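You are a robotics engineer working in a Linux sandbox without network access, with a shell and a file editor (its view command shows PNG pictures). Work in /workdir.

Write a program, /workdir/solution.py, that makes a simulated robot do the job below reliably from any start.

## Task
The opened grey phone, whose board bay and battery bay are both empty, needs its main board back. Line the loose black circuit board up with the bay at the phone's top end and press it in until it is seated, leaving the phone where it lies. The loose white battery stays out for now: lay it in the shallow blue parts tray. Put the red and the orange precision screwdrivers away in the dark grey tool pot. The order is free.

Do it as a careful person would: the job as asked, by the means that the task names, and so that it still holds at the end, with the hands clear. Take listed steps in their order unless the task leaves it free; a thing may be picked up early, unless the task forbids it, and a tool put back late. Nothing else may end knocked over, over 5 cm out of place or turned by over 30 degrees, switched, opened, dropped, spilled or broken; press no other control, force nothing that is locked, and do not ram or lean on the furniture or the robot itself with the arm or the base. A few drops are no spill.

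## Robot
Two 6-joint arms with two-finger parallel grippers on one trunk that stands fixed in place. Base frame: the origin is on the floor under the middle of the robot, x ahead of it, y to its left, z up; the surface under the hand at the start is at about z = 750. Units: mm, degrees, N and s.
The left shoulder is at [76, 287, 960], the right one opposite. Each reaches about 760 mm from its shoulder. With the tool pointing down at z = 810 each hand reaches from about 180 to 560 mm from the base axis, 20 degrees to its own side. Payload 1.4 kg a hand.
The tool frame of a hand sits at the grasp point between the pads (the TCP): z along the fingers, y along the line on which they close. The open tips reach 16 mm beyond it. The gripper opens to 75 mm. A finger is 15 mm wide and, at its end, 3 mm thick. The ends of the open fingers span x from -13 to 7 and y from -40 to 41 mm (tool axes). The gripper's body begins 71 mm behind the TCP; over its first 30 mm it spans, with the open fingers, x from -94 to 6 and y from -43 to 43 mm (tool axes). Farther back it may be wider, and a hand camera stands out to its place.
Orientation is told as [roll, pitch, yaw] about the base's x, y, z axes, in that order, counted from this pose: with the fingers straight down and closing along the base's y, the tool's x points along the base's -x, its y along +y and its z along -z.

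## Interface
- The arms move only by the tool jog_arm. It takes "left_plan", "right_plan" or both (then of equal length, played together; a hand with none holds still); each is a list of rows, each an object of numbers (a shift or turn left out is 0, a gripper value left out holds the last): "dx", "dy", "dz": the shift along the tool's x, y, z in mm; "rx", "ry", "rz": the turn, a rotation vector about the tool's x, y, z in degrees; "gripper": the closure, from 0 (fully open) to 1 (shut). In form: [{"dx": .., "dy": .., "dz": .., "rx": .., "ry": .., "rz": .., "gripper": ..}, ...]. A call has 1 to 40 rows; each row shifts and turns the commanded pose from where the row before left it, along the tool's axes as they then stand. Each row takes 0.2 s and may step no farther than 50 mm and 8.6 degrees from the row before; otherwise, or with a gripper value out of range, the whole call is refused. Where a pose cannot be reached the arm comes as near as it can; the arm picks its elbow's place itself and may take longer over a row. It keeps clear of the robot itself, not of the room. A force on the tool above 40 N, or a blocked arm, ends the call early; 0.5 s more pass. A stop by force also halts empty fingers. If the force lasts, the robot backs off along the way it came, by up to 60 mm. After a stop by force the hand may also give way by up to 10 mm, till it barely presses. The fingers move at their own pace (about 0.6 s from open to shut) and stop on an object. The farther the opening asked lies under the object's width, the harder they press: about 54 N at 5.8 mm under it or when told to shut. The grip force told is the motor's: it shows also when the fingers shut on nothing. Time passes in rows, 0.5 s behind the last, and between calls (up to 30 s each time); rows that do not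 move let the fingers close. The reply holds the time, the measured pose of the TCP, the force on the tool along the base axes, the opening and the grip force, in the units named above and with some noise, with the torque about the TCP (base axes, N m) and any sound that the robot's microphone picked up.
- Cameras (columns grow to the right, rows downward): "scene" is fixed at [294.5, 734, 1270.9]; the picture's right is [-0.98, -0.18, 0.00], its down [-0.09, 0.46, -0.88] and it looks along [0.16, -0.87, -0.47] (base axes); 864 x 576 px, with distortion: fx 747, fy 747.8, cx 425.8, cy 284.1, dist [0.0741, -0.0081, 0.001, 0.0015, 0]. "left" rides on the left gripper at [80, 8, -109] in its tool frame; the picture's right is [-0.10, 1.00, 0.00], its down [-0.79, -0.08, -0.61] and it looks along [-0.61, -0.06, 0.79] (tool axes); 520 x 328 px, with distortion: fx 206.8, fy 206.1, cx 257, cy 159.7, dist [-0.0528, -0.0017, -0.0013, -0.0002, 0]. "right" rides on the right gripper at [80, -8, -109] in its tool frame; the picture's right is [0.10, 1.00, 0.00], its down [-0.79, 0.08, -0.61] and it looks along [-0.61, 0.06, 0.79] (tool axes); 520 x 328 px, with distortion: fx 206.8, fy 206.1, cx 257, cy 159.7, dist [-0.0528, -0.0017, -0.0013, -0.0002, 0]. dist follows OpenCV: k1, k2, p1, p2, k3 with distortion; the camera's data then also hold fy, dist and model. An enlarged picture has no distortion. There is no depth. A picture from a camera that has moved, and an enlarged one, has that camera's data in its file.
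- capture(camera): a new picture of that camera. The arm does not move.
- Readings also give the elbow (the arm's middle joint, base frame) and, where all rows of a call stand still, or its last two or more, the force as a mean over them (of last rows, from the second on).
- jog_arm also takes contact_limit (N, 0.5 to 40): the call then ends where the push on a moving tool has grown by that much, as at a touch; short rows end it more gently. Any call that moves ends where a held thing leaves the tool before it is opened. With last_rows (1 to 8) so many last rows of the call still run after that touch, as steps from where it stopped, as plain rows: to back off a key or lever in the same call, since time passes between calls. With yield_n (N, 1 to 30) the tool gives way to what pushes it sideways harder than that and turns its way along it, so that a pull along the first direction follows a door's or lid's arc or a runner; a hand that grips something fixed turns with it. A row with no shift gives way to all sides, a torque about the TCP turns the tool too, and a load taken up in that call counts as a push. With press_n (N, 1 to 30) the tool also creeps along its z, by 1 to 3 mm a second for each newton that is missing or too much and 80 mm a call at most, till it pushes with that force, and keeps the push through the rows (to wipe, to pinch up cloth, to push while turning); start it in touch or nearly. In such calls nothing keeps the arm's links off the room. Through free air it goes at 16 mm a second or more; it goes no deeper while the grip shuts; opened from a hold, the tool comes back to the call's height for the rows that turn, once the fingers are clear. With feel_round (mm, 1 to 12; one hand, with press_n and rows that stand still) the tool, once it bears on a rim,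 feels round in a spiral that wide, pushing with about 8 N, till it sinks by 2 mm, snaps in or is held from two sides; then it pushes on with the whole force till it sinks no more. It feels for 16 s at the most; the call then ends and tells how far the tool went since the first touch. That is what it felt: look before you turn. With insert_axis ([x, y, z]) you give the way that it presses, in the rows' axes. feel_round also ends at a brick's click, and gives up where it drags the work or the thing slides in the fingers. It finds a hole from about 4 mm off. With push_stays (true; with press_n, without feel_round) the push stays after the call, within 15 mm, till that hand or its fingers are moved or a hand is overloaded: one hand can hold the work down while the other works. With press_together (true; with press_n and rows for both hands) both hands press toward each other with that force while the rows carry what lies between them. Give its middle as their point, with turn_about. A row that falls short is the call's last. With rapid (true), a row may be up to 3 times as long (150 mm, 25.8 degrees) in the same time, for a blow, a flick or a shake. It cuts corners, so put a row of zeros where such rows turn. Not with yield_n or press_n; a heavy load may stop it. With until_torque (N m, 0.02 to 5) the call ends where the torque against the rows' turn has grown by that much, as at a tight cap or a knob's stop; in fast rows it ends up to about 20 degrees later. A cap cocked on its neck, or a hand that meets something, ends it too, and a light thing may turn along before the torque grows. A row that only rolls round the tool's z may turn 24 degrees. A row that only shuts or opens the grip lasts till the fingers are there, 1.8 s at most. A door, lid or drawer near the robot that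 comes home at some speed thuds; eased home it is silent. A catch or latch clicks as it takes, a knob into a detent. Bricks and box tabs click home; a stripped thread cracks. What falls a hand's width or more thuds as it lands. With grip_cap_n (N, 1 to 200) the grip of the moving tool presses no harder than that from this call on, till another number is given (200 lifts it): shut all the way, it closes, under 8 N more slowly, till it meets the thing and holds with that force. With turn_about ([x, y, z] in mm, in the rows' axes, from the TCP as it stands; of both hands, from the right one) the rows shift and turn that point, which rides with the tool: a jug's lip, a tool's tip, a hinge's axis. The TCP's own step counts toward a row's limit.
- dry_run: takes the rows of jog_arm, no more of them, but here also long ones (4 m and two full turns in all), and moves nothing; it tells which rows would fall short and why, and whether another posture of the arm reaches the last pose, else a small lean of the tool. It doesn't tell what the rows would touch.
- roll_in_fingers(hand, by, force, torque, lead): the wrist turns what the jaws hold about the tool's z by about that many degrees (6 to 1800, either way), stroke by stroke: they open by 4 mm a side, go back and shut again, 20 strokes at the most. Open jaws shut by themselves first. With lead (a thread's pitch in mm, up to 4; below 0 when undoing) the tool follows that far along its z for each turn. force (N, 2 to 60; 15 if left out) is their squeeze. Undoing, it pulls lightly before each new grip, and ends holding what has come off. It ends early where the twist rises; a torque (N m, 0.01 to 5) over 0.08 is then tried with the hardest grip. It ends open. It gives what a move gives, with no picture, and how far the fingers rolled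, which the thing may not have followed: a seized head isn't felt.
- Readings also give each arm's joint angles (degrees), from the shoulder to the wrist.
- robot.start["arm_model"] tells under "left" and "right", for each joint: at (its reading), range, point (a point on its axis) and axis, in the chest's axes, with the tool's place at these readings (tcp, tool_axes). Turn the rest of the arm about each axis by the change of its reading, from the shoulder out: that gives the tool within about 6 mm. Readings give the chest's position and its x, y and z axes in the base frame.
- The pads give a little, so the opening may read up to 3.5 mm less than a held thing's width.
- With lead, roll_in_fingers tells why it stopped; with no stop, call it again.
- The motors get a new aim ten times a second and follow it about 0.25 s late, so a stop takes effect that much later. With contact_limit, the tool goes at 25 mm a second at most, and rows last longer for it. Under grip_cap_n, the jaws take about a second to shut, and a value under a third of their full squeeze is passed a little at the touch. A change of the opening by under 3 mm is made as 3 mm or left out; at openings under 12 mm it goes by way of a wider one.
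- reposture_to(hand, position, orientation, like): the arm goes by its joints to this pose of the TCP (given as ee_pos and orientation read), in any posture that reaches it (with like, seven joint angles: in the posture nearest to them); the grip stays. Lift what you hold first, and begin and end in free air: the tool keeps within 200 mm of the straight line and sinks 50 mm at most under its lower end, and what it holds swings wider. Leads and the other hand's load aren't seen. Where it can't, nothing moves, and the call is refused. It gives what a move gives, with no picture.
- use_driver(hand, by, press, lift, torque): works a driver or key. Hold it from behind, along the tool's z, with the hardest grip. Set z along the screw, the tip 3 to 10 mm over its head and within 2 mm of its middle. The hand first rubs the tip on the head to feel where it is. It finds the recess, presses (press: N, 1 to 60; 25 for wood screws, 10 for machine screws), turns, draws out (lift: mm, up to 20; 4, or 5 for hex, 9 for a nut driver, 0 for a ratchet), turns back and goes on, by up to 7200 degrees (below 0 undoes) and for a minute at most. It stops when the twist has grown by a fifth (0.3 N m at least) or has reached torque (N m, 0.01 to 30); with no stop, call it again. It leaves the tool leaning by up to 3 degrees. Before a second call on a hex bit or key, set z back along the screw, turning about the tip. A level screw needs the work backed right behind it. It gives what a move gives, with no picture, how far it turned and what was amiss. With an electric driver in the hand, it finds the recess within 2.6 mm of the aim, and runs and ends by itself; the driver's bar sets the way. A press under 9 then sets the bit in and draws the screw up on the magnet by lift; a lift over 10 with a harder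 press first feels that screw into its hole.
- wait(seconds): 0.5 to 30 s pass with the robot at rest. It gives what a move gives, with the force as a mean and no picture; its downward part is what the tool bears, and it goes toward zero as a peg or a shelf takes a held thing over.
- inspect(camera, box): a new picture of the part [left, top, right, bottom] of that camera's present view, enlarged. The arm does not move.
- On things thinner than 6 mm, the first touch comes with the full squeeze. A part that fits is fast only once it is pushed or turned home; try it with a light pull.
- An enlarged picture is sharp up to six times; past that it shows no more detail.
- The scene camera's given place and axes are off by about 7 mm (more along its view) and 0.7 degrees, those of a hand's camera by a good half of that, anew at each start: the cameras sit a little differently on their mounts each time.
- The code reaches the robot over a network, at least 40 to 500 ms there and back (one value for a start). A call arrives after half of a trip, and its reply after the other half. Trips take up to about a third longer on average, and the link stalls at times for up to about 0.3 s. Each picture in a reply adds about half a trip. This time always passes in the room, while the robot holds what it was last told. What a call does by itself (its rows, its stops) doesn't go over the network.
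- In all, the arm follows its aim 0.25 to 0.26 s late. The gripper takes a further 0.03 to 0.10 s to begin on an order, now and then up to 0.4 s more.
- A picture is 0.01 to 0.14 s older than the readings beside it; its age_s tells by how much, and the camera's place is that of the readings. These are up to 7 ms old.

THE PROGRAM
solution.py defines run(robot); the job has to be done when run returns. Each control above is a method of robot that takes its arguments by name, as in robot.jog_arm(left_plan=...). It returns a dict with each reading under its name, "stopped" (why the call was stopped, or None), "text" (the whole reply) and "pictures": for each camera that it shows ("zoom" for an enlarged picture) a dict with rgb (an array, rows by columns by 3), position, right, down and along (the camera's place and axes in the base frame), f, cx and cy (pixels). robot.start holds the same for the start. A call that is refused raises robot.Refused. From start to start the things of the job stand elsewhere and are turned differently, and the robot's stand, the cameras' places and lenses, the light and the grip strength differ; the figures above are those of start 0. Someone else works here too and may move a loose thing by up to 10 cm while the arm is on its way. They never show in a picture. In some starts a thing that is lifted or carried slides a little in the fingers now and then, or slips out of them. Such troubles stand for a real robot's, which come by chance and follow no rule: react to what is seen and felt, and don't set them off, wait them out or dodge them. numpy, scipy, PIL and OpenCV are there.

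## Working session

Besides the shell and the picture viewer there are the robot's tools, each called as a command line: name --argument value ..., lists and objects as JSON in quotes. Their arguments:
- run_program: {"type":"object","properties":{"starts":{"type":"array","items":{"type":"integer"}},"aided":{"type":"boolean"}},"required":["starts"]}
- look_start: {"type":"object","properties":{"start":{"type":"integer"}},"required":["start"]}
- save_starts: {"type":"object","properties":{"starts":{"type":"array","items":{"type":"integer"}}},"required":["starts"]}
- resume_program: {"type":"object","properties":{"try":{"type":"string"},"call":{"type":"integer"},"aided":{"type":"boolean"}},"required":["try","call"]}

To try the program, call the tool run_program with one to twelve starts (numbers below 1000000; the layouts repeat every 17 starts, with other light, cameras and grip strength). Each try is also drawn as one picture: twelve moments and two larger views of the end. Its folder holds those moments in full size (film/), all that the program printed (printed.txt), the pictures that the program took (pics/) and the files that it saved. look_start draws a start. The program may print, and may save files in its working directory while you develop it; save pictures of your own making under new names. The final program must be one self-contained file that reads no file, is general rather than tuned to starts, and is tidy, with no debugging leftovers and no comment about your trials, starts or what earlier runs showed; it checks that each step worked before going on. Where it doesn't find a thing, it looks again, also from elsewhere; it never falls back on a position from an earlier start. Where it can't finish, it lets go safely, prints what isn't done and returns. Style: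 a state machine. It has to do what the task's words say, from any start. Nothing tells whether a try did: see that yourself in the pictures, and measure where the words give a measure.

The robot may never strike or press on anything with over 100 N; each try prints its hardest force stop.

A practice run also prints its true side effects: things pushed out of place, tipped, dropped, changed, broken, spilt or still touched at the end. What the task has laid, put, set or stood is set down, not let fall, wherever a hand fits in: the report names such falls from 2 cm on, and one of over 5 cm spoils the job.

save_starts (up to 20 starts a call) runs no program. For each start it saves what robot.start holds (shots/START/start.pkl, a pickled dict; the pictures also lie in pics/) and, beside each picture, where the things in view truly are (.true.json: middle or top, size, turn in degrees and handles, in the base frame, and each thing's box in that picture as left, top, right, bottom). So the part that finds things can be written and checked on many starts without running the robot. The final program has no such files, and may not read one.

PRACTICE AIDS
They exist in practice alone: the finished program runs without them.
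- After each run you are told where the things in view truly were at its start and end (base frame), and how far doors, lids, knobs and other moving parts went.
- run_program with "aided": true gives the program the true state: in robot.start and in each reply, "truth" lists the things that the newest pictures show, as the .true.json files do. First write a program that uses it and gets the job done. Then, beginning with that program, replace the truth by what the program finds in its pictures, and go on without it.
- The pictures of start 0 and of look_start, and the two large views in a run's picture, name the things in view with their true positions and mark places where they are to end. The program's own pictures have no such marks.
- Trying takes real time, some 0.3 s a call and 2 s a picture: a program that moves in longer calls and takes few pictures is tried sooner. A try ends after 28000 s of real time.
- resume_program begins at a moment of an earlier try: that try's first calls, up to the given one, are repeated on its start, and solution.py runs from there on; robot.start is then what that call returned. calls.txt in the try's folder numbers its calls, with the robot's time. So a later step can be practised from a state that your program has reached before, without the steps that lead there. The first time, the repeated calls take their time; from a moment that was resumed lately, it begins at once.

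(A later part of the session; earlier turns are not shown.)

```bash
cd /workdir; wc -l dev/src/*.py; ls runs | tail -8; cat dev/src/60_job.py
```

```text
   86 dev/src/10_head.py
  240 dev/src/20_parts.py
  245 dev/src/30_vision.py
  367 dev/src/40_arm.py
  173 dev/src/50_plan.py
  538 dev/src/60_job.py
 1649 total
012_start17
013_start17
014_start17
015_start17
016_start18
016_start19
016_start20
016_start21
# ---------------------------------------------------------------- the job

VIEWS = [(side, rigid(place) @ pointing(yaw, lean)) for side, place, yaw, lean in (
    ("left", (280, 150, 1000), 0, 0), ("right", (280, -150, 1000), 0, 0),
    ("left", (380, 200, 1030), 0, 33), ("right", (390, -150, 1030), 0, 25),
    ("left", (420, 30, 980), -15, 12), ("right", (420, -20, 1000), 30, 28),
    ("left", (330, 330, 1020), 10, 18), ("right", (340, -330, 980), -10, 10))]
PARKED = {"left": rigid((260, 320, 1000)) @ pointing(), "right": rigid((260, -320, 1000)) @ pointing()}
BAY_FRAME = np.array([(x, y, 3) for x in (-70, 30) for y in (-42, 42)])
NOTHING = np.zeros((0, 3))
SQUEEZE = {BOARD: 22.0, BATTERY: 25.0, RED: 45.0, ORANGE: 45.0}
TASKS = {BOARD: "the main board is not seated in the phone", RED: "the red screwdriver is not in the pot",
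         ORANGE: "the orange screwdriver is not in the pot", BATTERY: "the battery is not in the tray"}
FARTHEST = 900.0
TRIES = 7


class Job:
    """The state machine. Each state is a method that returns the next; a Setback leads to `recover`."""

    def __init__(self, robot):
        self.robot = robot
        self.arms = {side: Arm(robot, side) for side in SIDES}
        self.where, self.table = {}, []
        self.done, self.tries, self.rounds = set(), Counter(), Counter()
        self.arm = self.arms["left"]
        self.part = self.plan = self.held = self.origin = None
        self.bottle_seen_from = np.inf

    def run(self):
        state = self.survey
        while state:
            try:
                state = state()
            except (Setback, self.robot.Refused) as trouble:
                print(f"{state.__name__}: {trouble}")
                state = self.choose if state == self.recover else self.recover
        print("; ".join(task for part, task in TASKS.items() if part not in self.done) or "all is done")

    def again(self, step, limit):
        """Counts a step's rounds within the present try."""
        self.rounds[step] += 1
        if self.rounds[step] > limit:
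            raise Setback(f"too many rounds of {step}")

    # ------------------------------------------------------------ moving

    def things(self):
        """What the hands must keep clear of."""
        return self.where if self.held is None else without(self.where, self.part)

    def load(self):
        if self.held is None:
            return NOTHING
        return apply(self.held, np.vstack([self.part.border(), self.part.block()]))

    def park(self, arm):
        if norm(arm.pose[:3, 3] - PARKED[arm.side][:3, 3]) > 30:
            arm.travel(PARKED[arm.side], self.where, NOTHING)

    def go(self, arm, pose):
        """Takes one arm to a pose, with the other out of its way."""
        for other in self.arms.values():
            if other is not arm:
                self.park(other)
        self.arm = arm
        arm.travel(pose, self.things(), self.load())
        self.check_hold()

    def rise(self, height):
        """Lifts the hand straight up, drawing it in where its reach ends."""
        arm = self.arm
        for inward in (0, 0.2, 0.5):
            goal = rigid(height * ((0, 0, 1) - inward * arm.outward(arm.pose))) @ arm.pose
            if arm.joints_for(goal, arm.joints, 1.0) is not None:
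                break
        arm.move(goal)
        arm.restate()

    def touch_down(self, pose):
        """Lowers the tool to a pose at which something bears it, and leans on that lightly."""
        self.arm.move(raised(pose, -1.5), pace=4)
        self.arm.follow([self.arm.joints], (0, 0, -3))

    def holding(self):
        return self.held is not None and abs(self.arm.width - self.plan.grasp.width) < 4

    def check_hold(self):
        if self.held is not None and not self.holding():
            raise Setback(f"the {self.part.name} is not in the fingers")

    def release(self, spare):
        self.held, self.arm.astray = None, True
        self.arm.grip(max(self.arm.width + spare, 15))

    def lay(self, pose):
        """Sets the held part down at a pose and lifts the hand off it."""
        tool = replace(self.plan.grasp, roll=0).tool(pose) if self.part in DRIVERS else pose @ inv(self.held)
        self.arm.settle(raised(tool, 22), level=1.5, height=4)
        self.check_hold()
        self.touch_down(tool)
        self.arm.relax()
        self.release(7)
        self.where[self.part] = pose
        self.rise(HOVER)

    # ------------------------------------------------------------ looking

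    def picture(self, points=None):
        return self.arm.picture(points).covered_by(apply(self.arm.pose, self.load()))

    def note(self, part, pose):
        self.where[part] = pose
        if part is POT and POTTED in self.where:
            self.where[POTTED] = pose
        self.table.append(part.centre(pose)[:2])

    def footing(self, part, pose):
        """How high the phone or the tray may hold the part off the table."""
        inner = apply(pose, part.border(-min(8, part.half.min())))
        return max([height for base, height in ((PHONE, PHONE.top), (TRAY, TRAY_FLOOR))
                    if part in HOMES and base in self.where and base.distance(self.where[base], inner).min() == 0],
                   default=0.0)

    def sight(self, part, guess, radius=25.0):
        """Looks closely for a part near `guess` and notes its pose; tells whether it is there."""
        arm, centre = self.arm, part.centre(guess)
        doubt = 0.07 * norm(centre - (arm.pose @ arm.mount)[:3, 3])
        extent = np.diag([part.radius + radius / 2] * 2 + [doubt + 25 * (part is POT)])
        frame = centre + np.vstack([extent, -extent])
        picture = self.picture(frame)
        for score, pose in match(part, self.past_pot(part, picture), centre[:2], radius, 0.6 * part.grain, part.YAWS):
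            footing = self.footing(part, pose)
            if score < 0.15:
                pose = None
            elif part in DRIVERS:
                pose = trace(part, picture, raised(pose, footing))
                pose = pose if pose is None else right_way_round(part, picture, pose, guess)
            elif footing:
                pose = pinpoint(part, picture, raised(pose, footing), 8, (-4, 0, 4), (3, 3, 3, 4, 4, 4))
            else:
                pose = arm.measure(part, picture, pose)
            if pose is not None:
                self.note(part, pose)
                return True
        return False

    def past_pot(self, part, picture):
        """The picture without the pot, for a screwdriver that is sought on the table."""
        if part not in DRIVERS or POTTED not in self.where:
            return picture
        return picture.covered_by(apply(self.where[POTTED], np.vstack([POT.corners(), POT.corners(0, POTTED.top)])))

    def scan(self, part, picture, middle, radius):
        """Seeks a part in a whole view and sights the likeliest places; tells whether it is found."""
        found = match(part, self.past_pot(part, picture), middle, radius, max(part.grain, 2.0), part.YAWS, 3)
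        return any(self.sight(part, guess, 15) for score, guess in found
                   if score > 0.12 and TRUNK < part.centre(guess)[0] < FARTHEST)

    def confirm(self, part, radius=25.0):
        """Sights a part where it was seen last, or else round about; if it is gone, it is forgotten."""
        last = self.where[part]
        if not (self.sight(part, last, radius) or self.scan(part, self.picture(), part.centre(last)[:2], 130)):
            del self.where[part]
            raise Setback(f"the {part.name} is not where it was")

    def spot_bottle(self, picture):
        """Notes the bottle where this picture shows it from nearer than any before."""
        pose = find_bottle(picture)
        if pose is not None and gap(pose, picture.pose) < max(self.bottle_seen_from, 400):
            self.where[BOTTLE], self.bottle_seen_from = pose, gap(pose, picture.pose)

    def search(self, wanted, views):
        """Looks from one place after another till these things are found."""
        for side, view in views:
            missing = [part for part in wanted if part not in self.where]
            if not missing:
                return
            arm = self.arms[side]
            self.go(arm, view)
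            if arm.width < WIDEST - 2:
                arm.grip(WIDEST)
            if not arm.knows_fingers:
                arm.find_fingers()
            picture = arm.picture()
            middle = picture.on_level(picture.centre * (1, 0.6), 0)[0, :2]
            for part in missing:
                self.scan(part, arm.develop(picture), middle, 300)
            self.spot_bottle(picture)

    def look_at(self, point, **options):
        self.go(self.arm, view_of(self.arm, point, self.things(), self.load(), **options))

    def look_in_hand(self):
        """Measures how the part lies in the fingers."""
        arm, part = self.arm, self.part
        self.check_hold()
        guess = arm.pose @ self.held
        picture = arm.picture(apply(guess, part.corners(12)))
        if part in DRIVERS:
            pose = trace(part, picture, guess)
        else:
            pose = pinpoint(part, picture, guess, 14, (-3, 0, 3), (3, 3, 3, 5, 5, 3))
        if pose is not None:
            self.held = inv(arm.pose) @ pose
        return pose is not None

    def look_at_bay(self, guess):
        """Measures the phone and the board over it; returns the board's pose in the phone's frame."""
        arm = self.arm
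        picture = arm.picture(apply(self.where[PHONE], np.vstack([BAY_FRAME, apply(guess, BOARD.corners(8))])))
        cover = apply(self.where[PHONE] @ guess, BOARD.block())
        phone = arm.measure(PHONE, picture.covered_by(cover), self.where[PHONE], (2, 2, 0.7), 0.8)
        if phone is not None:
            self.where[PHONE] = phone
        board = pinpoint(BOARD, arm.develop(picture), self.where[PHONE] @ guess, 14, (-6, -3, 0, 3, 6), [3] * 6)
        if board is None:
            raise Setback("the board is not seen over its bay")
        return inv(self.where[PHONE]) @ board

    # ------------------------------------------------------------ states: finding and taking

    def survey(self):
        self.spot_bottle(Picture(self.robot.start["pictures"]["scene"]))
        self.search((PHONE, BOARD, BATTERY, TRAY, RED, ORANGE, POT), VIEWS[:4])
        if BOTTLE in self.where and self.bottle_seen_from > 380:
            self.arm = min(self.arms.values(), key=lambda arm: norm(self.where[BOTTLE][:3, 3] - arm.shoulder))
            self.look_at(BOTTLE.centre(self.where[BOTTLE]), distances=(400, 470), leans=(35, 45))
            self.spot_bottle(self.picture())
        return self.choose

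    def choose(self):
        """Starts a try at the open task that has had the fewest."""
        self.held = None
        self.rounds.clear()
        open_tasks = [part for part in HOMES
                      if part not in self.done and self.tries[part] < TRIES and not self.pinned(part)]
        if not open_tasks:
            return self.finish
        self.part = min(open_tasks, key=lambda part: self.tries[part] // 3)
        self.tries[self.part] += 1
        return self.locate

    def pinned(self, part):
        """Whether a screwdriver lies on the part."""
        return part in self.where and part not in DRIVERS and any(
            part.distance(self.where[part], apply(self.where[driver], driver.border())).min() == 0
            for driver in DRIVERS if driver in self.where)

    def locate(self):
        wanted = (HOMES[self.part], self.part)
        self.search(wanted, VIEWS)
        for part in wanted:
            if part not in self.where:
                self.tries[self.part] += 2
                raise Setback(f"the {part.name} is not to be seen")
        return self.approach

    def approach(self):
        """Goes over the part and makes sure that the grasp still suits it."""
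        self.again("approaching", 6)
        part = self.part
        self.plan = make_plan(self.arms.values(), part, self.where, self.table)
        if self.plan is None:
            return self.fetch
        arm, grasp = self.plan.arm, self.plan.grasp
        self.go(arm, grasp.tool(self.where[part], HOVER))
        arm.grip(WIDEST if part in DRIVERS else grasp.opening)
        self.confirm(part, 35)
        return self.take if self.suits(25) else self.approach

    def suits(self, leeway):
        """Whether the hand is nearly over its grasp, and has room there."""
        arm, grasp = self.plan.arm, self.plan.grasp
        tool = grasp.tool(self.where[self.part])
        close = gap(tool, arm.pose) < leeway and norm(turn_of(inv(tool) @ arm.pose)) < 15
        return close and fits(tool, grasp.opening, surroundings(self.part, self.where))

    def take(self):
        arm, grasp, part = self.arm, self.plan.grasp, self.part
        if part in DRIVERS:
            arm.grip(grasp.opening)
        arm.move(grasp.tool(self.where[part], 20))
        self.confirm(part, 15)
        if not self.suits(12):
            self.rise(25)
            return self.approach
        self.origin = self.where[part]
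        arm.settle(grasp.tool(self.origin, 14 if part in DRIVERS else 9), tries=4)
        if self.footing(part, self.origin) == PHONE.top:
            arm.move(grasp.tool(lying(*self.origin[:2, 3], yaw_of(self.origin)), PHONE.top + 0.5), pace=3)
        else:
            self.touch_down(grasp.tool(self.origin))
        height = grasp.tool(self.origin)[2, 3]
        if part in DRIVERS and abs(arm.pose[2, 3] - height) > 3.5 and not self.rounds["feeling"]:
            self.again("feeling", 1)
            arm.learn_height(height)
            self.rise(20)
            return self.take
        if grasp.roll:
            arm.grip(13)
            arm.follow([arm.joints], (0, 0, -4))
        arm.grip(0, SQUEEZE[part])
        self.held = inv(grasp.tool(np.eye(4)))
        self.check_hold()
        self.rise(HOVER - 10)
        self.look_in_hand()
        if self.plan.stop is not None:
            return self.lay_nearer
        return {PHONE: self.line_up, TRAY: self.lay_in_tray, POT: self.stand_in_pot}[HOMES[part]]

    def lay_nearer(self):
        self.go(self.arm, replace(self.plan.grasp, roll=0).tool(self.plan.stop, HOVER))
        self.lay(self.plan.stop)
        self.confirm(self.part)
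        return self.approach

    def fetch(self):
        """Draws a part that no grasp reaches toward the nearer shoulder, with the shut fingertips."""
        part, pose = self.part, self.where[self.part]
        arm = min(self.arms.values(), key=lambda arm: norm(pose[:3, 3] - arm.shoulder))
        others, outward = without(self.where, part), arm.outward(pose)

        def tool(lean):
            point = part.centre(self.where[part]) * (1, 1, 0) + (13 * outward if part in DRIVERS else (0, 0, part.top))
            return Grasp(0, 0, heading(outward), lean, 0, 0, 0).tool(rigid(point + (0, 0, TABLE)))

        lean = next((lean for lean in range(0, 43, 6)
                     if fits(tool(lean), 0, others) and arm.reaches(raised(tool(lean), 25))), None)
        shifts = (apply(rigid(turn=(0, 0, turn)), -length * outward)
                  for length in (60, 30) for turn in (0, 20, -20, 40, -40, 60, -60))
        shift = next((shift for shift in shifts
                      if all(room(apply(rigid(share * shift) @ pose, part.border()), others) > 4 * share
                             for share in (0.5, 1))), None)
        if lean is None or shift is None:
            raise Setback(f"the {part.name} can't be reached")
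        self.go(arm, raised(tool(lean), 25))
        self.confirm(part, 35)
        arm.grip(0)
        arm.settle(raised(tool(lean), 12), level=2)
        self.touch_down(tool(lean))
        arm.drag(shift[:2], 2 if part in DRIVERS else 7)
        self.rise(HOVER)
        arm.grip(WIDEST)
        self.where[part] = rigid(shift) @ self.where[part]
        self.confirm(part, 65)
        return self.approach

    # ------------------------------------------------------------ states: the board

    def line_up(self):
        """Brings the board just over its bay and lets it in."""
        arm = self.arm

        def tool(height):
            return raised(self.where[PHONE], height) @ inv(self.held)

        beyond = rigid(-32 * tool(0)[:3, 0] * (1, 1, 0)) @ tool(32)
        self.go(arm, beyond if arm.reaches(beyond) and fits(beyond, arm.width, self.things()) else tool(45))
        self.confirm(PHONE, 35)
        arm.move(tool(24))
        for height in (24, 9.5, 9, 9, 9, 9):
            if height < 24:
                arm.move(tool(height), pace=5)
                arm.settle(tool(height), level=0.5, height=1.2, turn=0.6, tries=10)
            self.check_hold()
            board = self.look_at_bay(inv(self.where[PHONE]) @ arm.pose @ self.held)
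            self.held = inv(arm.pose) @ self.where[PHONE] @ board
            if norm(board[:2, 3]) < 0.8 and board[2, 3] < 11 and norm(turn_of(board)) < 1.5:
                break
        self.release(11)
        self.where[BOARD] = raised(self.where[PHONE], BAY_FLOOR)
        self.rise(22)
        return self.check_bay

    def check_bay(self):
        """Presses a board that lies in its bay; one that has caught on the rim is nudged first."""
        self.again("checking the bay", 6)
        board = self.look_at_bay(inv(self.where[PHONE]) @ self.where[BOARD])
        self.where[BOARD] = self.where[PHONE] @ board
        if norm(board[:2, 3]) > 10 or abs(yaw_of(board)) > 6:
            return self.approach
        inside = norm(board[:2, 3]) < 1.6 and board[2, 3] < 6.8
        return self.press if inside or self.rounds["nudging"] > 2 * self.rounds["pressing"] + 1 else self.nudge

    def fingertips_on_board(self):
        arm = self.arm
        top = lying(*self.where[BOARD][:2, 3], yaw_of(self.where[PHONE]))
        tool = replace(self.plan.grasp, lean=min(self.plan.grasp.lean, 14)).tool(top, 7.5)
        if not arm.reaches(raised(tool, 20)):
            tool = self.plan.grasp.tool(top, 7.5)
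        arm.grip(0)
        arm.move(raised(tool, 10))
        arm.settle(raised(tool, 10), level=1.5, tries=3)
        self.touch_down(tool)

    def leave_board(self):
        self.arm.relax()
        self.rise(26)
        self.arm.grip(WIDEST)

    def nudge(self):
        self.again("nudging", 5)
        miss = (self.where[PHONE] - self.where[BOARD])[:2, 3]
        self.fingertips_on_board()
        self.arm.drag(miss * (1 + 1 / max(norm(miss), 0.1)), 5)
        self.leave_board()
        return self.check_bay

    def press(self):
        """Pushes straight down, ever harder, till the board snaps home."""
        self.again("pressing", 3)
        arm = self.arm
        self.fingertips_on_board()
        touch = arm.joints
        for push in range(7, 38, 3):
            if arm.snapped:
                break
            arm.follow([touch] * 2, (0, 0, -push))
        self.leave_board()
        if not arm.snapped:
            return self.nudge
        self.where[BOARD] = self.where[PHONE] @ self.look_at_bay(raised(np.eye(4), BAY_FLOOR))
        if gap(self.where[BOARD], self.where[PHONE]) > 4:
            raise Setback("the board does not lie in its bay")
        self.done.add(BOARD)
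        return self.choose

    # ------------------------------------------------------------ states: the battery

    def lay_in_tray(self):
        def goal():
            pose = into_tray(self.arm, self.plan.grasp, self.where)
            if pose is None:
                raise Setback("the tray is out of reach")
            return pose

        self.go(self.arm, raised(goal(), HOVER) @ inv(self.held))
        self.confirm(TRAY)
        self.look_in_hand()
        self.lay(goal())
        return self.check_tray

    def check_tray(self):
        self.arm.grip(WIDEST)
        self.confirm(BATTERY)
        self.sight(TRAY, self.where[TRAY], 15)
        corners = apply(inv(self.where[TRAY]) @ self.where[BATTERY], BATTERY.corners())
        if (np.abs(corners[:, :2]) > TRAY.half).any() or corners[:, 2].max() > 11:
            raise Setback("the battery does not lie flat in the tray")
        self.done.add(BATTERY)
        return self.choose

    # ------------------------------------------------------------ states: the screwdrivers

    def stand_in_pot(self):
        arm = self.arm

        def poses():
            way = into_pot(arm, self.held, self.things(), 4 if POTTED in self.where else -4)
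            if way is None:
                raise Setback("the pot is out of reach")
            return way

        self.look_at(POT.centre(self.where[POT]), yaw=heading(poses()[0][:3, 2]), leans=(25, 35, 45))
        self.confirm(POT, 50)
        self.look_in_hand()
        over, inside, down = poses()
        self.go(arm, over)
        arm.settle(over, level=2, height=4, turn=2, tries=3)
        self.check_hold()
        arm.move(inside, pace=8)
        arm.move(down, pace=6)
        arm.settle(down, level=3, height=3, turn=3, tries=2)
        self.check_hold()
        self.release(9)
        del self.where[self.part]
        self.where[POTTED] = self.where[POT]
        arm.move(rigid((0, 0, 14)) @ arm.pose @ rigid((0, 0, -35)))
        arm.move(rigid((0, 0, 50)) @ arm.pose @ rigid((0, 0, -30)), pace=20)
        return self.check_pot

    def check_pot(self):
        """The pot must stand, with the screwdriver's colour in its mouth or nowhere else."""
        part = self.part
        self.arm.grip(WIDEST)
        self.look_at(POT.centre(self.where[POT]), leans=(15, 25, 35, 45))
        self.confirm(POT)
        if not shows_in_pot(part, self.arm, self.where[POT]):
            self.search((part,), VIEWS[:4])
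            if part in self.where:
                raise Setback(f"the {part.name} lies outside the pot")
        self.done.add(part)
        return self.choose

    # ------------------------------------------------------------ states: trouble and the end

    def recover(self):
        """Lays back what is held, frees the hand and has the part sought anew."""
        arm = self.arm
        arm.astray = True
        try:
            arm.play([{}])
            if self.holding():
                self.rise(70 if self.part in DRIVERS else 25)
                self.go(arm, replace(self.plan.grasp, roll=0).tool(self.origin, HOVER))
                self.lay(self.origin)
        finally:
            if self.held is not None:
                self.release(8)
            if arm.pose[2, 3] < TABLE + 150:
                self.rise(50)
            arm.grip(WIDEST)
            if self.part in self.where and not self.sight(self.part, self.where[self.part], 40):
                del self.where[self.part]
        return self.choose

    def finish(self):
        for arm in self.arms.values():
            try:
                self.park(arm)
            except (Setback, self.robot.Refused) as trouble:
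                print(f"the {arm.side} arm stays where it is: {trouble}")


def shows_in_pot(driver, arm, pot):
    """Whether the screwdriver's colour is seen in or just over the pot's mouth."""
    mouth = apply(pot, np.vstack([POT.corners(-7, POT.top), POT.corners(0, POT.top + 25)]))
    picture = arm.picture(mouth)
    inside = picture.covered_by(mouth).hidden > picture.hidden
    colours = tones(cv2.GaussianBlur(picture.rgb, (0, 0), 1.5))[inside]
    hue = tones(driver.paint[tuple(driver.cell(np.array((45.0, 0.0))).astype(int))])[1:]
    along, across = colours[:, 1:] @ hue / norm(hue), colours[:, 1:] @ (hue[::-1] * (1, -1)) / norm(hue)
    return np.mean((along > 0.6 * norm(hue)) & (np.abs(across) < 0.3 * along)) > 0.003


def run(robot):
    Job(robot).run()
```

```bash
cd /workdir; cat dev/src/10_head.py dev/src/20_parts.py dev/src/50_plan.py
```

```text
"""Seat a phone's main board, lay its battery in the tray and put two screwdrivers in the pot.

Things are found by matching simple models of them to the pictures. Every fit of a thing that
lies flat also tells how the arm truly stands, which corrects its readings. Lengths are in mm,
angles in degrees, and poses are 4 x 4 matrices in the base frame unless they are named otherwise.
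"""
import copy
import itertools
from collections import Counter
from dataclasses import dataclass, replace

import cv2
import numpy as np
from numpy.linalg import inv, norm
from scipy.optimize import least_squares
from scipy.spatial.transform import Rotation

TABLE = 750.0
SIDES = ("left", "right")


class Setback(Exception):
    """A step did not work; the state machine lets go and looks again."""


# ---------------------------------------------------------------- poses

def rigid(shift=(0, 0, 0), turn=(0, 0, 0)):
    """Pose from a shift and a rotation vector."""
    pose = np.eye(4)
    pose[:3, :3] = cv2.Rodrigues(np.radians(np.array(turn, float)))[0]
    pose[:3, 3] = shift
    return pose


def lying(x, y, yaw):
    """Pose of a thing that lies on the table."""
    return rigid((x, y, TABLE), (0, 0, yaw))


def from_axes(position, axes):
    u, _, vt = np.linalg.svd(np.array(axes, float).T)
    pose = rigid(position)
    pose[:3, :3] = u @ vt
    return pose


def pointing(yaw=0.0, lean=0.0, roll=0.0):
    """The tool's turn: fingers down, then leaning away from its camera and rolled sideways."""
    return (rigid(turn=(0, 0, yaw)) @ rigid(turn=(roll, 0, 0)) @ rigid(turn=(0, -lean, 0))
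            @ np.diag([-1.0, 1.0, -1.0, 1.0]))


def apply(pose, points):
    return np.asarray(points, float) @ pose[:3, :3].T + pose[:3, 3]


def raised(pose, height):
    return rigid((0, 0, height)) @ pose


def turn_of(pose):
    return Rotation.from_matrix(pose[:3, :3]).as_rotvec(degrees=True)


def heading(vector):
    return float(np.degrees(np.arctan2(vector[1], vector[0])))


def yaw_of(pose):
    return heading(pose[:2, 0])


def wrap(angle):
    return (angle + 180.0) % 360.0 - 180.0


def gap(a, b):
    """Level distance between two poses."""
    return float(norm(a[:2, 3] - b[:2, 3]))


def line(start, end, spacing):
    return np.linspace(start, end, int(norm(np.subtract(end, start)) / spacing) + 2)


# ---------------------------------------------------------------- what the things look like

MAT = (88, 98, 118)
COLOUR_AXES = np.array([[0.2, 0.2, 0.2], [1.0, -1.0, 0.0], [0.5, 0.5, -1.0]], np.float32)


def tones(rgb):
    """Logarithmic brightness and two colour axes; a colour cast only shifts them."""
    return np.log(np.asarray(rgb, np.float32) + 14) @ COLOUR_AXES.T


@dataclass
class Contour:
    """Points on edges, the edges' directions, the colour step from right to left of each, and how
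    far the real edges may lie from them."""
    points: np.ndarray
    along: np.ndarray
    steps: np.ndarray
    slack: float = 0.35


def colour_step(inside, outside):
    inside, outside = np.asarray(inside, float), np.asarray(outside, float)
    return (inside - outside) @ COLOUR_AXES.T / ((inside + outside).mean(-1, keepdims=True) / 2 + 14)


def outline(x0, x1, y0, y1, radius, spacing):
    """Evenly spaced points, anticlockwise round a rounded rectangle, and their directions."""
    corners = ((x1 - radius, y1 - radius), (x0 + radius, y1 - radius),
               (x0 + radius, y0 + radius), (x1 - radius, y0 + radius))
    arcs = [np.radians(90 * k + np.linspace(0, 90, 7)) for k in range(4)]
    ring = np.vstack([c + radius * np.c_[np.cos(a), np.sin(a)] for c, a in zip(corners, arcs)])
    ring = np.vstack([ring, ring[:1]])
    length = np.r_[0, np.cumsum(norm(np.diff(ring, axis=0), axis=1))]
    count = max(10, int(length[-1] / spacing))

    def at(shift):
        s = ((np.arange(count) + 0.5) * length[-1] / count + shift) % length[-1]
        return np.c_[np.interp(s, length, ring[:, 0]), np.interp(s, length, ring[:, 1])]

    along = at(0.2) - at(-0.2)
    return at(0.0), along / norm(along, axis=1, keepdims=True)


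class Part:
    """A thing as coloured patches (x0, x1, y0, y1, corner radius, height, colour, sharp), seen
    from above and painted in their order. The first patch or `box` gives its outline. `level` is
    the height of what is seen, `top` that of the thing, and `grain` the size of telling detail."""

    FINE, MARGIN, REACH, GROUND = 0.2, 6, 4, MAT
    YAWS, STRETCHES = np.arange(0, 360, 6), (1.0,)

    def __init__(self, name, patches, level, top, grain, spacing=1.5, box=None):
        self.name, self.level, self.top, self.grain = name, level, top, grain
        box = np.array(box or patches[0][:4], float).reshape(2, 2)
        self.middle, self.half = box.mean(1), np.diff(box).ravel() / 2
        self.radius = float(norm(self.half))
        self.size = 2 * (self.half + self.MARGIN)
        self.paint = np.full((*np.round(self.size / self.FINE).astype(int), 3), self.GROUND, np.uint8)
        owner = np.full(self.paint.shape[:2], -1, np.int16)
        for k, patch in enumerate(patches):
            ring = np.round(self.cell(outline(*patch[:5], self.FINE)[0])[:, ::-1]).astype(np.int32)
            cv2.fillPoly(self.paint, [ring], patch[6])
            cv2.fillPoly(owner, [ring], k)
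        points, along, steps = [], [], []
        for k, patch in enumerate(patches):
            ring, way = outline(*patch[:5], spacing)
            inner, outer = (tuple(np.round(self.cell(ring + s * way[:, ::-1] * (-1, 1))).astype(int).T)
                            for s in (0.5, -0.5))
            step = colour_step(self.paint[inner], self.paint[outer])
            keep = (owner[inner] == k) & (owner[outer] < k) & (norm(step, axis=1) > 0.1) & patch[7]
            points.append(np.c_[ring, np.full(len(ring), patch[5])][keep])
            along.append(np.c_[way, np.zeros(len(way))][keep])
            steps.append(step[keep])
        self.contour = Contour(np.vstack(points), np.vstack(along), np.vstack(steps))

    def cell(self, points):
        return (points - self.middle + self.size / 2) / self.FINE - 0.5

    def features(self, rgb, grain):
        """What is compared between the template and a picture, both seen from above."""
        image = tones(rgb)
        image[..., 0] -= 0.6 * cv2.GaussianBlur(image[..., 0], (0, 0), 12 / grain)
        return image

    def template(self, grain):
        rows, columns = np.round(self.size / grain).astype(int)
        small = cv2.resize(self.paint, (columns, rows), interpolation=cv2.INTER_AREA)
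        return self.features(cv2.GaussianBlur(small.astype(np.float32), (0, 0), 0.8), grain)

    def edges(self, eye):
        """The contour as it is seen from this point of the thing's frame."""
        return self.contour

    def centre(self, pose):
        return apply(pose, (*self.middle, self.level))

    def corners(self, margin=0.0, height=0.0):
        return np.array([(*(self.middle + (self.half + margin) * signs), height)
                         for signs in ((-1, -1), (1, -1), (1, 1), (-1, 1))])

    def block(self):
        return np.vstack([self.corners(0.5, 0), self.corners(0.5, min(self.top, 9))])

    def border(self, margin=0.0):
        corners = self.corners(margin)
        return np.vstack([line(a, b, 8) for a, b in zip(corners, np.roll(corners, 1, 0))])

    def distance(self, pose, points):
        """Level distance of points from the thing's outline, 0 inside it."""
        local = apply(inv(pose), points)[:, :2]
        return norm(np.maximum(np.abs(local - self.middle) - self.half, 0), axis=1)


class Tray(Part):
    """Known by its blue alone. On the sides that face the camera its outline is its foot."""

    MARGIN, REACH = 18, 9
    YAWS = np.arange(0, 180, 6)

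    def features(self, rgb, grain):
        return np.clip(-tones(rgb)[..., 1:].sum(-1, keepdims=True) / 0.2 - 1.8, 0, 1)

    def edges(self, eye):
        points = self.contour.points.copy()
        outward = self.contour.along[:, 1::-1] * (1, -1)
        points[((eye - points)[:, :2] * outward).sum(1) > 0, 2] = 0
        return replace(self.contour, points=points, slack=0.9)


class Driver(Part):
    """A screwdriver, known by its handle's hue. Its x runs from the cap's end to the tip."""

    HANDLE = np.array([(8.5, 3.7), (15, 3.2), (22, 2.9), (35, 3.8), (58, 3.8), (67.5, 2.0)])

    def __init__(self, name, colour):
        super().__init__(name, [(8.5, 67, -3.5, 3.5, 1, 4.5, colour, True)],
                         level=4.5, top=11, grain=1.5, box=(0, 102, -5.5, 5.5))
        self.hue = tones(colour)[1:]

    def tint(self, rgb):
        """How much of the handle's colour each pixel has, and whether its hue is the handle's."""
        colours = tones(rgb)[..., 1:] / (self.hue @ self.hue)
        along, across = colours @ self.hue, colours @ (self.hue[::-1] * (1, -1))
        return along, np.abs(across) < 0.3 * along + 0.05

    def features(self, rgb, grain):
        along, alike = self.tint(rgb)
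        ground = cv2.morphologyEx(along, cv2.MORPH_OPEN, np.ones((int(14 / grain),) * 2))
        return np.float32(alike * np.clip((along - np.maximum(ground, 0)) / 0.35 - 0.45, 0, 1))[..., None]


class Round(Part):
    """An upright tube, known by its thin, lighter rim."""

    GROUND = (42, 42, 45)
    YAWS, STRETCHES = (0,), (0.88, 0.92, 0.96, 1.0, 1.04, 1.08, 1.12)
    WALL = 4.0

    def features(self, rgb, grain):
        light = tones(rgb)[..., 0]
        return np.clip(light - cv2.GaussianBlur(light, (0, 0), 3 / grain), -0.06, 0.06)[..., None]

    def distance(self, pose, points):
        out = norm(np.asarray(points)[:, :2] - pose[:2, 3], axis=1) - self.half[0]
        return np.maximum(np.maximum(out, -out - self.WALL), 0)


class Column(Round):
    """A round space that the hands keep out of."""

    WALL = np.inf


def disc(x, y, radius, height, colour):
    return (x - radius, x + radius, y - radius, y + radius, radius, height, colour, True)


def plates(height, colour, *boxes):
    return [(*box, 0.2, height, colour, True) for box in boxes]


GOLD, BRASS, COPPER, STEEL = (200, 170, 100), (150, 130, 80), (210, 140, 95), (175, 180, 180)
DARK, FRAME, FLOOR, WHITE, PURPLE = (42, 44, 48), (62, 65, 68), (140, 145, 150), (215, 215, 218), (100, 75, 150)

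# The board's and the phone's x run toward the phone's top; the phone's origin is its bay's middle.
BOARD = Part("main board", [
    (-23, 23, -33.4, 33.4, 5, 0.3, (50, 58, 72), True),
    *plates(1.3, STEEL, (-15.9, 2.2, -25.9, -10.9), (-17.4, -4.3, -9.7, 7.4), (-11.9, 1.1, 8.7, 25.7)),
    *plates(2.3, COPPER, (-11.9, 1.6, -24.7, -12.3), (-8, 0.4, 9.6, 22.9)),
    *plates(1.2, STEEL, (-13.8, -4.7, -31.7, -27.1), (-1, 5.3, -30.9, -25.7), (-9.9, -0.8, 26.8, 31.4),
            (13.2, 20.4, -14.8, -8.2), (15.8, 20.5, -24.9, -16.9)),
    *plates(1.8, BRASS, (-21.2, -18.2, -26.3, -18.7), (-21.4, -18.9, -7.9, 5.6), (-20.9, -18.4, 16.8, 26.4),
            (-16, -13.5, 14.3, 22.9), (7.8, 10.4, -25.8, -18.1)),
    (2.6, 5.7, 9.7, 25.2, 0.3, 1.2, STEEL, False),
    (6.7, 18.2, 7.5, 27.6, 2, 3.2, (130, 135, 140), False),
    *[disc(12.8, y, 2.5, 3.3, DARK) for y in (12.75, 22)],
    *[disc(x, y, 1.95, 1, GOLD) for x, y in ((-20.1, -13.05), (-20.1, 12.75), (8.7, -29.85), (5.7, 29.65))],
], level=1.5, top=4, grain=2.0)

PHONE = Part("phone", [
    (-126.5, 25.7, -36, 36, 9, 5, FRAME, False),
    (-102, 23.6, -33.7, 33.7, 4, 3, FLOOR, False),
    (-100.7, -26.45, -31.15, 29.65, 1, 3, (172, 178, 178), True),
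    *plates(3.5, FRAME, (-24.55, -23.2, -33.6, 33.6)),
    *plates(3, (55, 55, 57), (-102, -25, 0.8, 13.75)),
    *plates(5.5, (165, 90, 45), (-25.7, -23.45, 1.25, 13.25)),
    (-14.1, 1.9, -17.75, 8.3, 1, 3, (190, 150, 142), True),
    (7.8, 19.7, 6.3, 28.15, 1, 3, DARK, True),
    (15.25, 22.2, -9.1, 3.65, 1, 3, DARK, True),
    (-123, -105, 5, 33, 2, 4, (45, 90, 65), False),
    (-122, -106, -8.5, 2, 0.3, 5, (190, 120, 65), False),
    (-113, -106, -4, 5, 0.3, 6, WHITE, False),
    *[disc(x, y, 1.78, 3, GOLD) for x, y in
      ((-19.95, -14.65), (-19.95, 12.25), (16.8, -29.55), (8.95, 9.3), (9.85, 30.05))],
], level=3.5, top=6, grain=3.0)

BATTERY = Part("battery", [
    (-31, 31, -36.3, 36.3, 2, 4, WHITE, True),
    (-30.2, -19.3, -36.2, 36.2, 0.5, 4, PURPLE, True),
    (-28, -22, -18, 18, 0.5, 4, (150, 135, 180), False),
    (-11, 23, 10, 18.5, 0.5, 4, (165, 155, 190), False),
    (-14, 26, 26, 32, 0.5, 4, (135, 135, 138), False),
], level=4, top=4, grain=2.5, spacing=2.0)

RED = Driver("red screwdriver", (140, 22, 26))
ORANGE = Driver("orange screwdriver", (175, 110, 22))
TRAY = Tray("tray", [(-60, 60, -47.2, 47.2, 5, 16, (35, 100, 175), True)], level=12, top=16, grain=4.0, spacing=3.0)
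POT = Round("tool pot", [disc(0, 0, 35, 80, (72, 74, 82)), disc(0, 0, 31.5, 80, DARK)],
            level=80, top=80, grain=1.6, spacing=3.0)
BOTTLE = Column("bottle", [disc(0, 0, 55, 0, WHITE)], level=162, top=325, grain=4.0)
POTTED = Column("screwdrivers in the pot", [disc(0, 0, 48, 0, WHITE)], level=80, top=112, grain=4.0)
DRIVERS = (RED, ORANGE)
TRAY_FLOOR, POT_FLOOR, BAY_FLOOR = 2.0, 7.0, 4.5


def room(points, things):
    """How far these points stay from all the things, given as {part: pose}."""
    return min((np.hypot(part.distance(pose, points), np.maximum(points[:, 2] - TABLE - part.top, 0)).min()
                for part, pose in things.items()), default=np.inf)
# ---------------------------------------------------------------- planning

HOMES = {BOARD: PHONE, RED: POT, ORANGE: POT, BATTERY: TRAY}
HOVER = 42.0


@dataclass
class Grasp:
    """A pinch from above, at `along` on the part's x axis, with the fingertips at its foot."""
    cost: float
    along: float
    yaw: float
    lean: float
    roll: float
    width: float
    opening: float

    def tool(self, pose, height=0.0):
        """The tool's pose for the part at this pose."""
        toe = TIP + (0.45 * min(self.lean, 12), 0, 0)
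        return (pose @ rigid((self.along, 0, height + 4.5), (0, 0, self.yaw)) @ rigid(turn=(self.roll, 0, 0))
                @ rigid((0, 0, -4.5)) @ pointing(lean=self.lean) @ rigid(-toe))


def grasps(part):
    """The ways to take a part, best first. A screwdriver's end on the camera's side goes down."""
    if part in DRIVERS:
        found = [Grasp(cost + lean / 10 + (roll / 10) ** 2, along, yaw, lean, roll, 7.0, 26 - abs(roll) / 4)
                 for cost, along, yaw in ((0, 23, 180), (0.5, 59, 0))
                 for lean in (0, 7, 14, 22, 30) for roll in (0, -8, 8, -15, 15, -20, 20, -25, 25)]
    else:
        sides = {BOARD: ((0, 0, 64.5), (0.5, 180, 64.5), (2, 90, 44), (2, 270, 44)),
                 BATTERY: ((0, 90, 61.5), (0, 270, 61.5))}[part]
        found = [Grasp(cost + lean / 10, 0, yaw, lean, 0, width, min(width + 14, WIDEST))
                 for cost, yaw, width in sides for lean in (0, 7, 14, 20, 26)]
    return sorted(found, key=lambda grasp: grasp.cost)


def without(things, *parts):
    return {part: pose for part, pose in things.items() if part not in parts}


def fits(tool, opening, things):
    """Whether the hand has room at this pose."""
    tips, body = (apply(tool, points) for points in hand_points(opening))
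    tall = {part: pose for part, pose in things.items() if part.top > 50}
    return (room(tips, things) > 1.5 and room(tips, tall) > 12 and room(body, things) > 12
            and body[:, 2].min() > TABLE + 12 and body[:, 0].min() > TRUNK)


def workable(arm, grasp, pose, things):
    """Whether the arm can take or lay a part at this pose."""
    tool = grasp.tool(pose)
    return fits(tool, grasp.opening, things) and arm.reaches(raised(tool, HOVER), tool)


def view_of(arm, point, things, load, leans, distances=(210, 280, 360), yaw=None):
    """A tool pose from which the camera sees this point clear of the fingers and their load."""
    straight = heading(point - arm.shoulder)
    asides = (0.33, -0.33) if len(load) else (0,)
    for distance, turn, lean, aside in itertools.product(distances, (0, 25, -25), leans, asides):
        turned = pointing((straight if yaw is None else yaw) + turn, lean)
        tool = rigid(point - distance * apply(turned, (-0.3, aside, 0.93))) @ turned @ rigid(-arm.mount[:3, 3])
        points = apply(tool, np.vstack([*hand_points(arm.width), load]))
        if fits(tool, arm.width, things) and room(points, things) > 20 and arm.reaches(tool):
            return tool
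    raise Setback("there is no place to look from")


def into_pot(arm, held, things, aside=0.0):
    """Three tool poses that take a screwdriver, `held` in the tool's frame, from over the pot down
    to its floor, or None. The driver slants so that the hand stays over the rim."""
    low, high = sorted(apply(held, [(0, 0, 4.5), (102, 0, 4.5)]), key=lambda end: -end[0])
    held_lean = heading((low[0] - high[0], high[2] - low[2]))
    pot, others = things[POT], without(things, POT, POTTED)
    hand = np.vstack(hand_points(18))
    options = []
    for turn, slope in itertools.product((0, 12, -12, 24, -24, 36, -36, 50, -50), (60, 66, 72)):
        yaw = heading(pot[:3, 3] - arm.shoulder) + turn
        back = 0.42 * (POT.top - POT_FLOOR - 6) / np.tan(np.radians(slope))

        def tool(back, height):
            return (lying(*pot[:2, 3], yaw) @ rigid((-back, aside, height)) @ pointing(lean=held_lean + slope)
                    @ rigid(-low))

        drop = next((drop for drop in range(4, 30)
                     if room(apply(tool(back, POT_FLOOR + drop), hand), {POT: pot}) > 3), None)
        if drop is not None:
            poses = [tool(8, POT.top + 32), tool(8, POT.top - 25), tool(back, POT_FLOOR + drop)]
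            spare = min(room(apply(pose, hand), {p: at for p, at in others.items() if p.top > 50}) for pose in poses)
            if fits(poses[-1], 18, others):
                cost = abs(turn) / 25 + (slope - 60) / 10 + max(drop - 12, 0) / 4 + max(45 - spare, 0) / 8
                options.append((cost, poses))
    return next((poses for _, poses in sorted(options, key=lambda option: option[0]) if arm.reaches(*poses)), None)


def into_tray(arm, grasp, things):
    """The battery's pose in the tray that suits this grasp, or None."""
    poses = [things[TRAY] @ rigid((0, 0, TRAY_FLOOR), (0, 0, yaw)) for yaw in (90, 270)]
    poses.sort(key=lambda pose: grasp.tool(pose)[:3, 0] @ arm.outward(pose))
    return next((pose for pose in poses if workable(arm, grasp, pose, without(things, BATTERY, TRAY))), None)


def deliverable(arm, part, grasp, things):
    """Whether the arm can take the part to its home in this grasp."""
    if part is BOARD:
        return workable(arm, grasp, raised(things[PHONE], PHONE.top), without(things, BOARD, PHONE))
    if part is BATTERY:
        return into_tray(arm, grasp, things) is not None
    held = inv(replace(grasp, roll=0).tool(np.eye(4)))
    return grasp.lean < 15 and into_pot(arm, held, without(things, part)) is not None


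@dataclass
class Plan:
    """Which arm takes a part and how; with `stop`, it lays it there to be taken anew."""
    arm: Arm
    grasp: Grasp
    stop: np.ndarray = None


def surroundings(part, things):
    """The things round a part, but for what it lies on."""
    return without(things, part, *((PHONE, TRAY) if things[part][2, 3] > TABLE + 1 else ()))


def direct_plan(arms, part, things, dearest):
    others, pose = surroundings(part, things), things[part]
    arms = sorted(arms, key=lambda arm: sum(norm(things[p][:3, 3] - arm.shoulder) for p in (part, HOMES[part])))
    known = {}
    for grasp, arm in itertools.product(grasps(part), arms):
        if grasp.cost <= dearest and workable(arm, grasp, pose, others):
            key = (arm, grasp.yaw, grasp.lean)
            if key not in known:
                known[key] = deliverable(arm, part, grasp, things)
            if known[key]:
                return Plan(arm, grasp)
    return None


def free_places(part, things, table, near):
    """Poses for the part on bare table near a point. The points `table` are known to lie on it."""
    hull = cv2.convexHull(np.array(table, np.float32))
    grid = itertools.product(*(np.arange(low, high, 25) for low, high in zip(hull.min(0)[0], hull.max(0)[0])))
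    spots = [spot for spot in grid if cv2.pointPolygonTest(hull, tuple(map(float, spot)), True) > 25]
    options = [(norm(spot - near[:2]) + abs(turn), spot, turn)
               for spot in spots for turn in (0, 30, -30, 60, -60, 90, -90, 135, -135)]
    for _, spot, turn in sorted(options):
        pose = lying(*spot, yaw_of(things[part]) + turn) @ rigid((*-part.middle, 0))
        if room(apply(pose, part.border()), without(things, part)) > 25:
            yield pose


def staged_plan(arms, part, things, table):
    """A plan that lays the part where it can be taken for its home."""
    others = without(things, part)
    takes = (Plan(arm, grasp) for grasp, arm in itertools.product(grasps(part), arms)
             if workable(arm, grasp, things[part], surroundings(part, things)))
    takes = list(itertools.islice(takes, 8))
    last = min(arms, key=lambda arm: norm(things[HOMES[part]][:3, 3] - arm.shoulder))
    near = last.shoulder + 410 * last.outward(things[part])
    for stop in itertools.islice(free_places(part, things, table, near), 80 if takes else 0):
        if direct_plan(arms, part, {**others, part: stop}, 1.3):
            for take in takes:
                if workable(take.arm, replace(take.grasp, roll=0), stop, others):
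                    return replace(take, stop=stop)
    return None


def make_plan(arms, part, things, table):
    return (direct_plan(arms, part, things, 3.8) or staged_plan(arms, part, things, table)
            or direct_plan(arms, part, things, np.inf))
```

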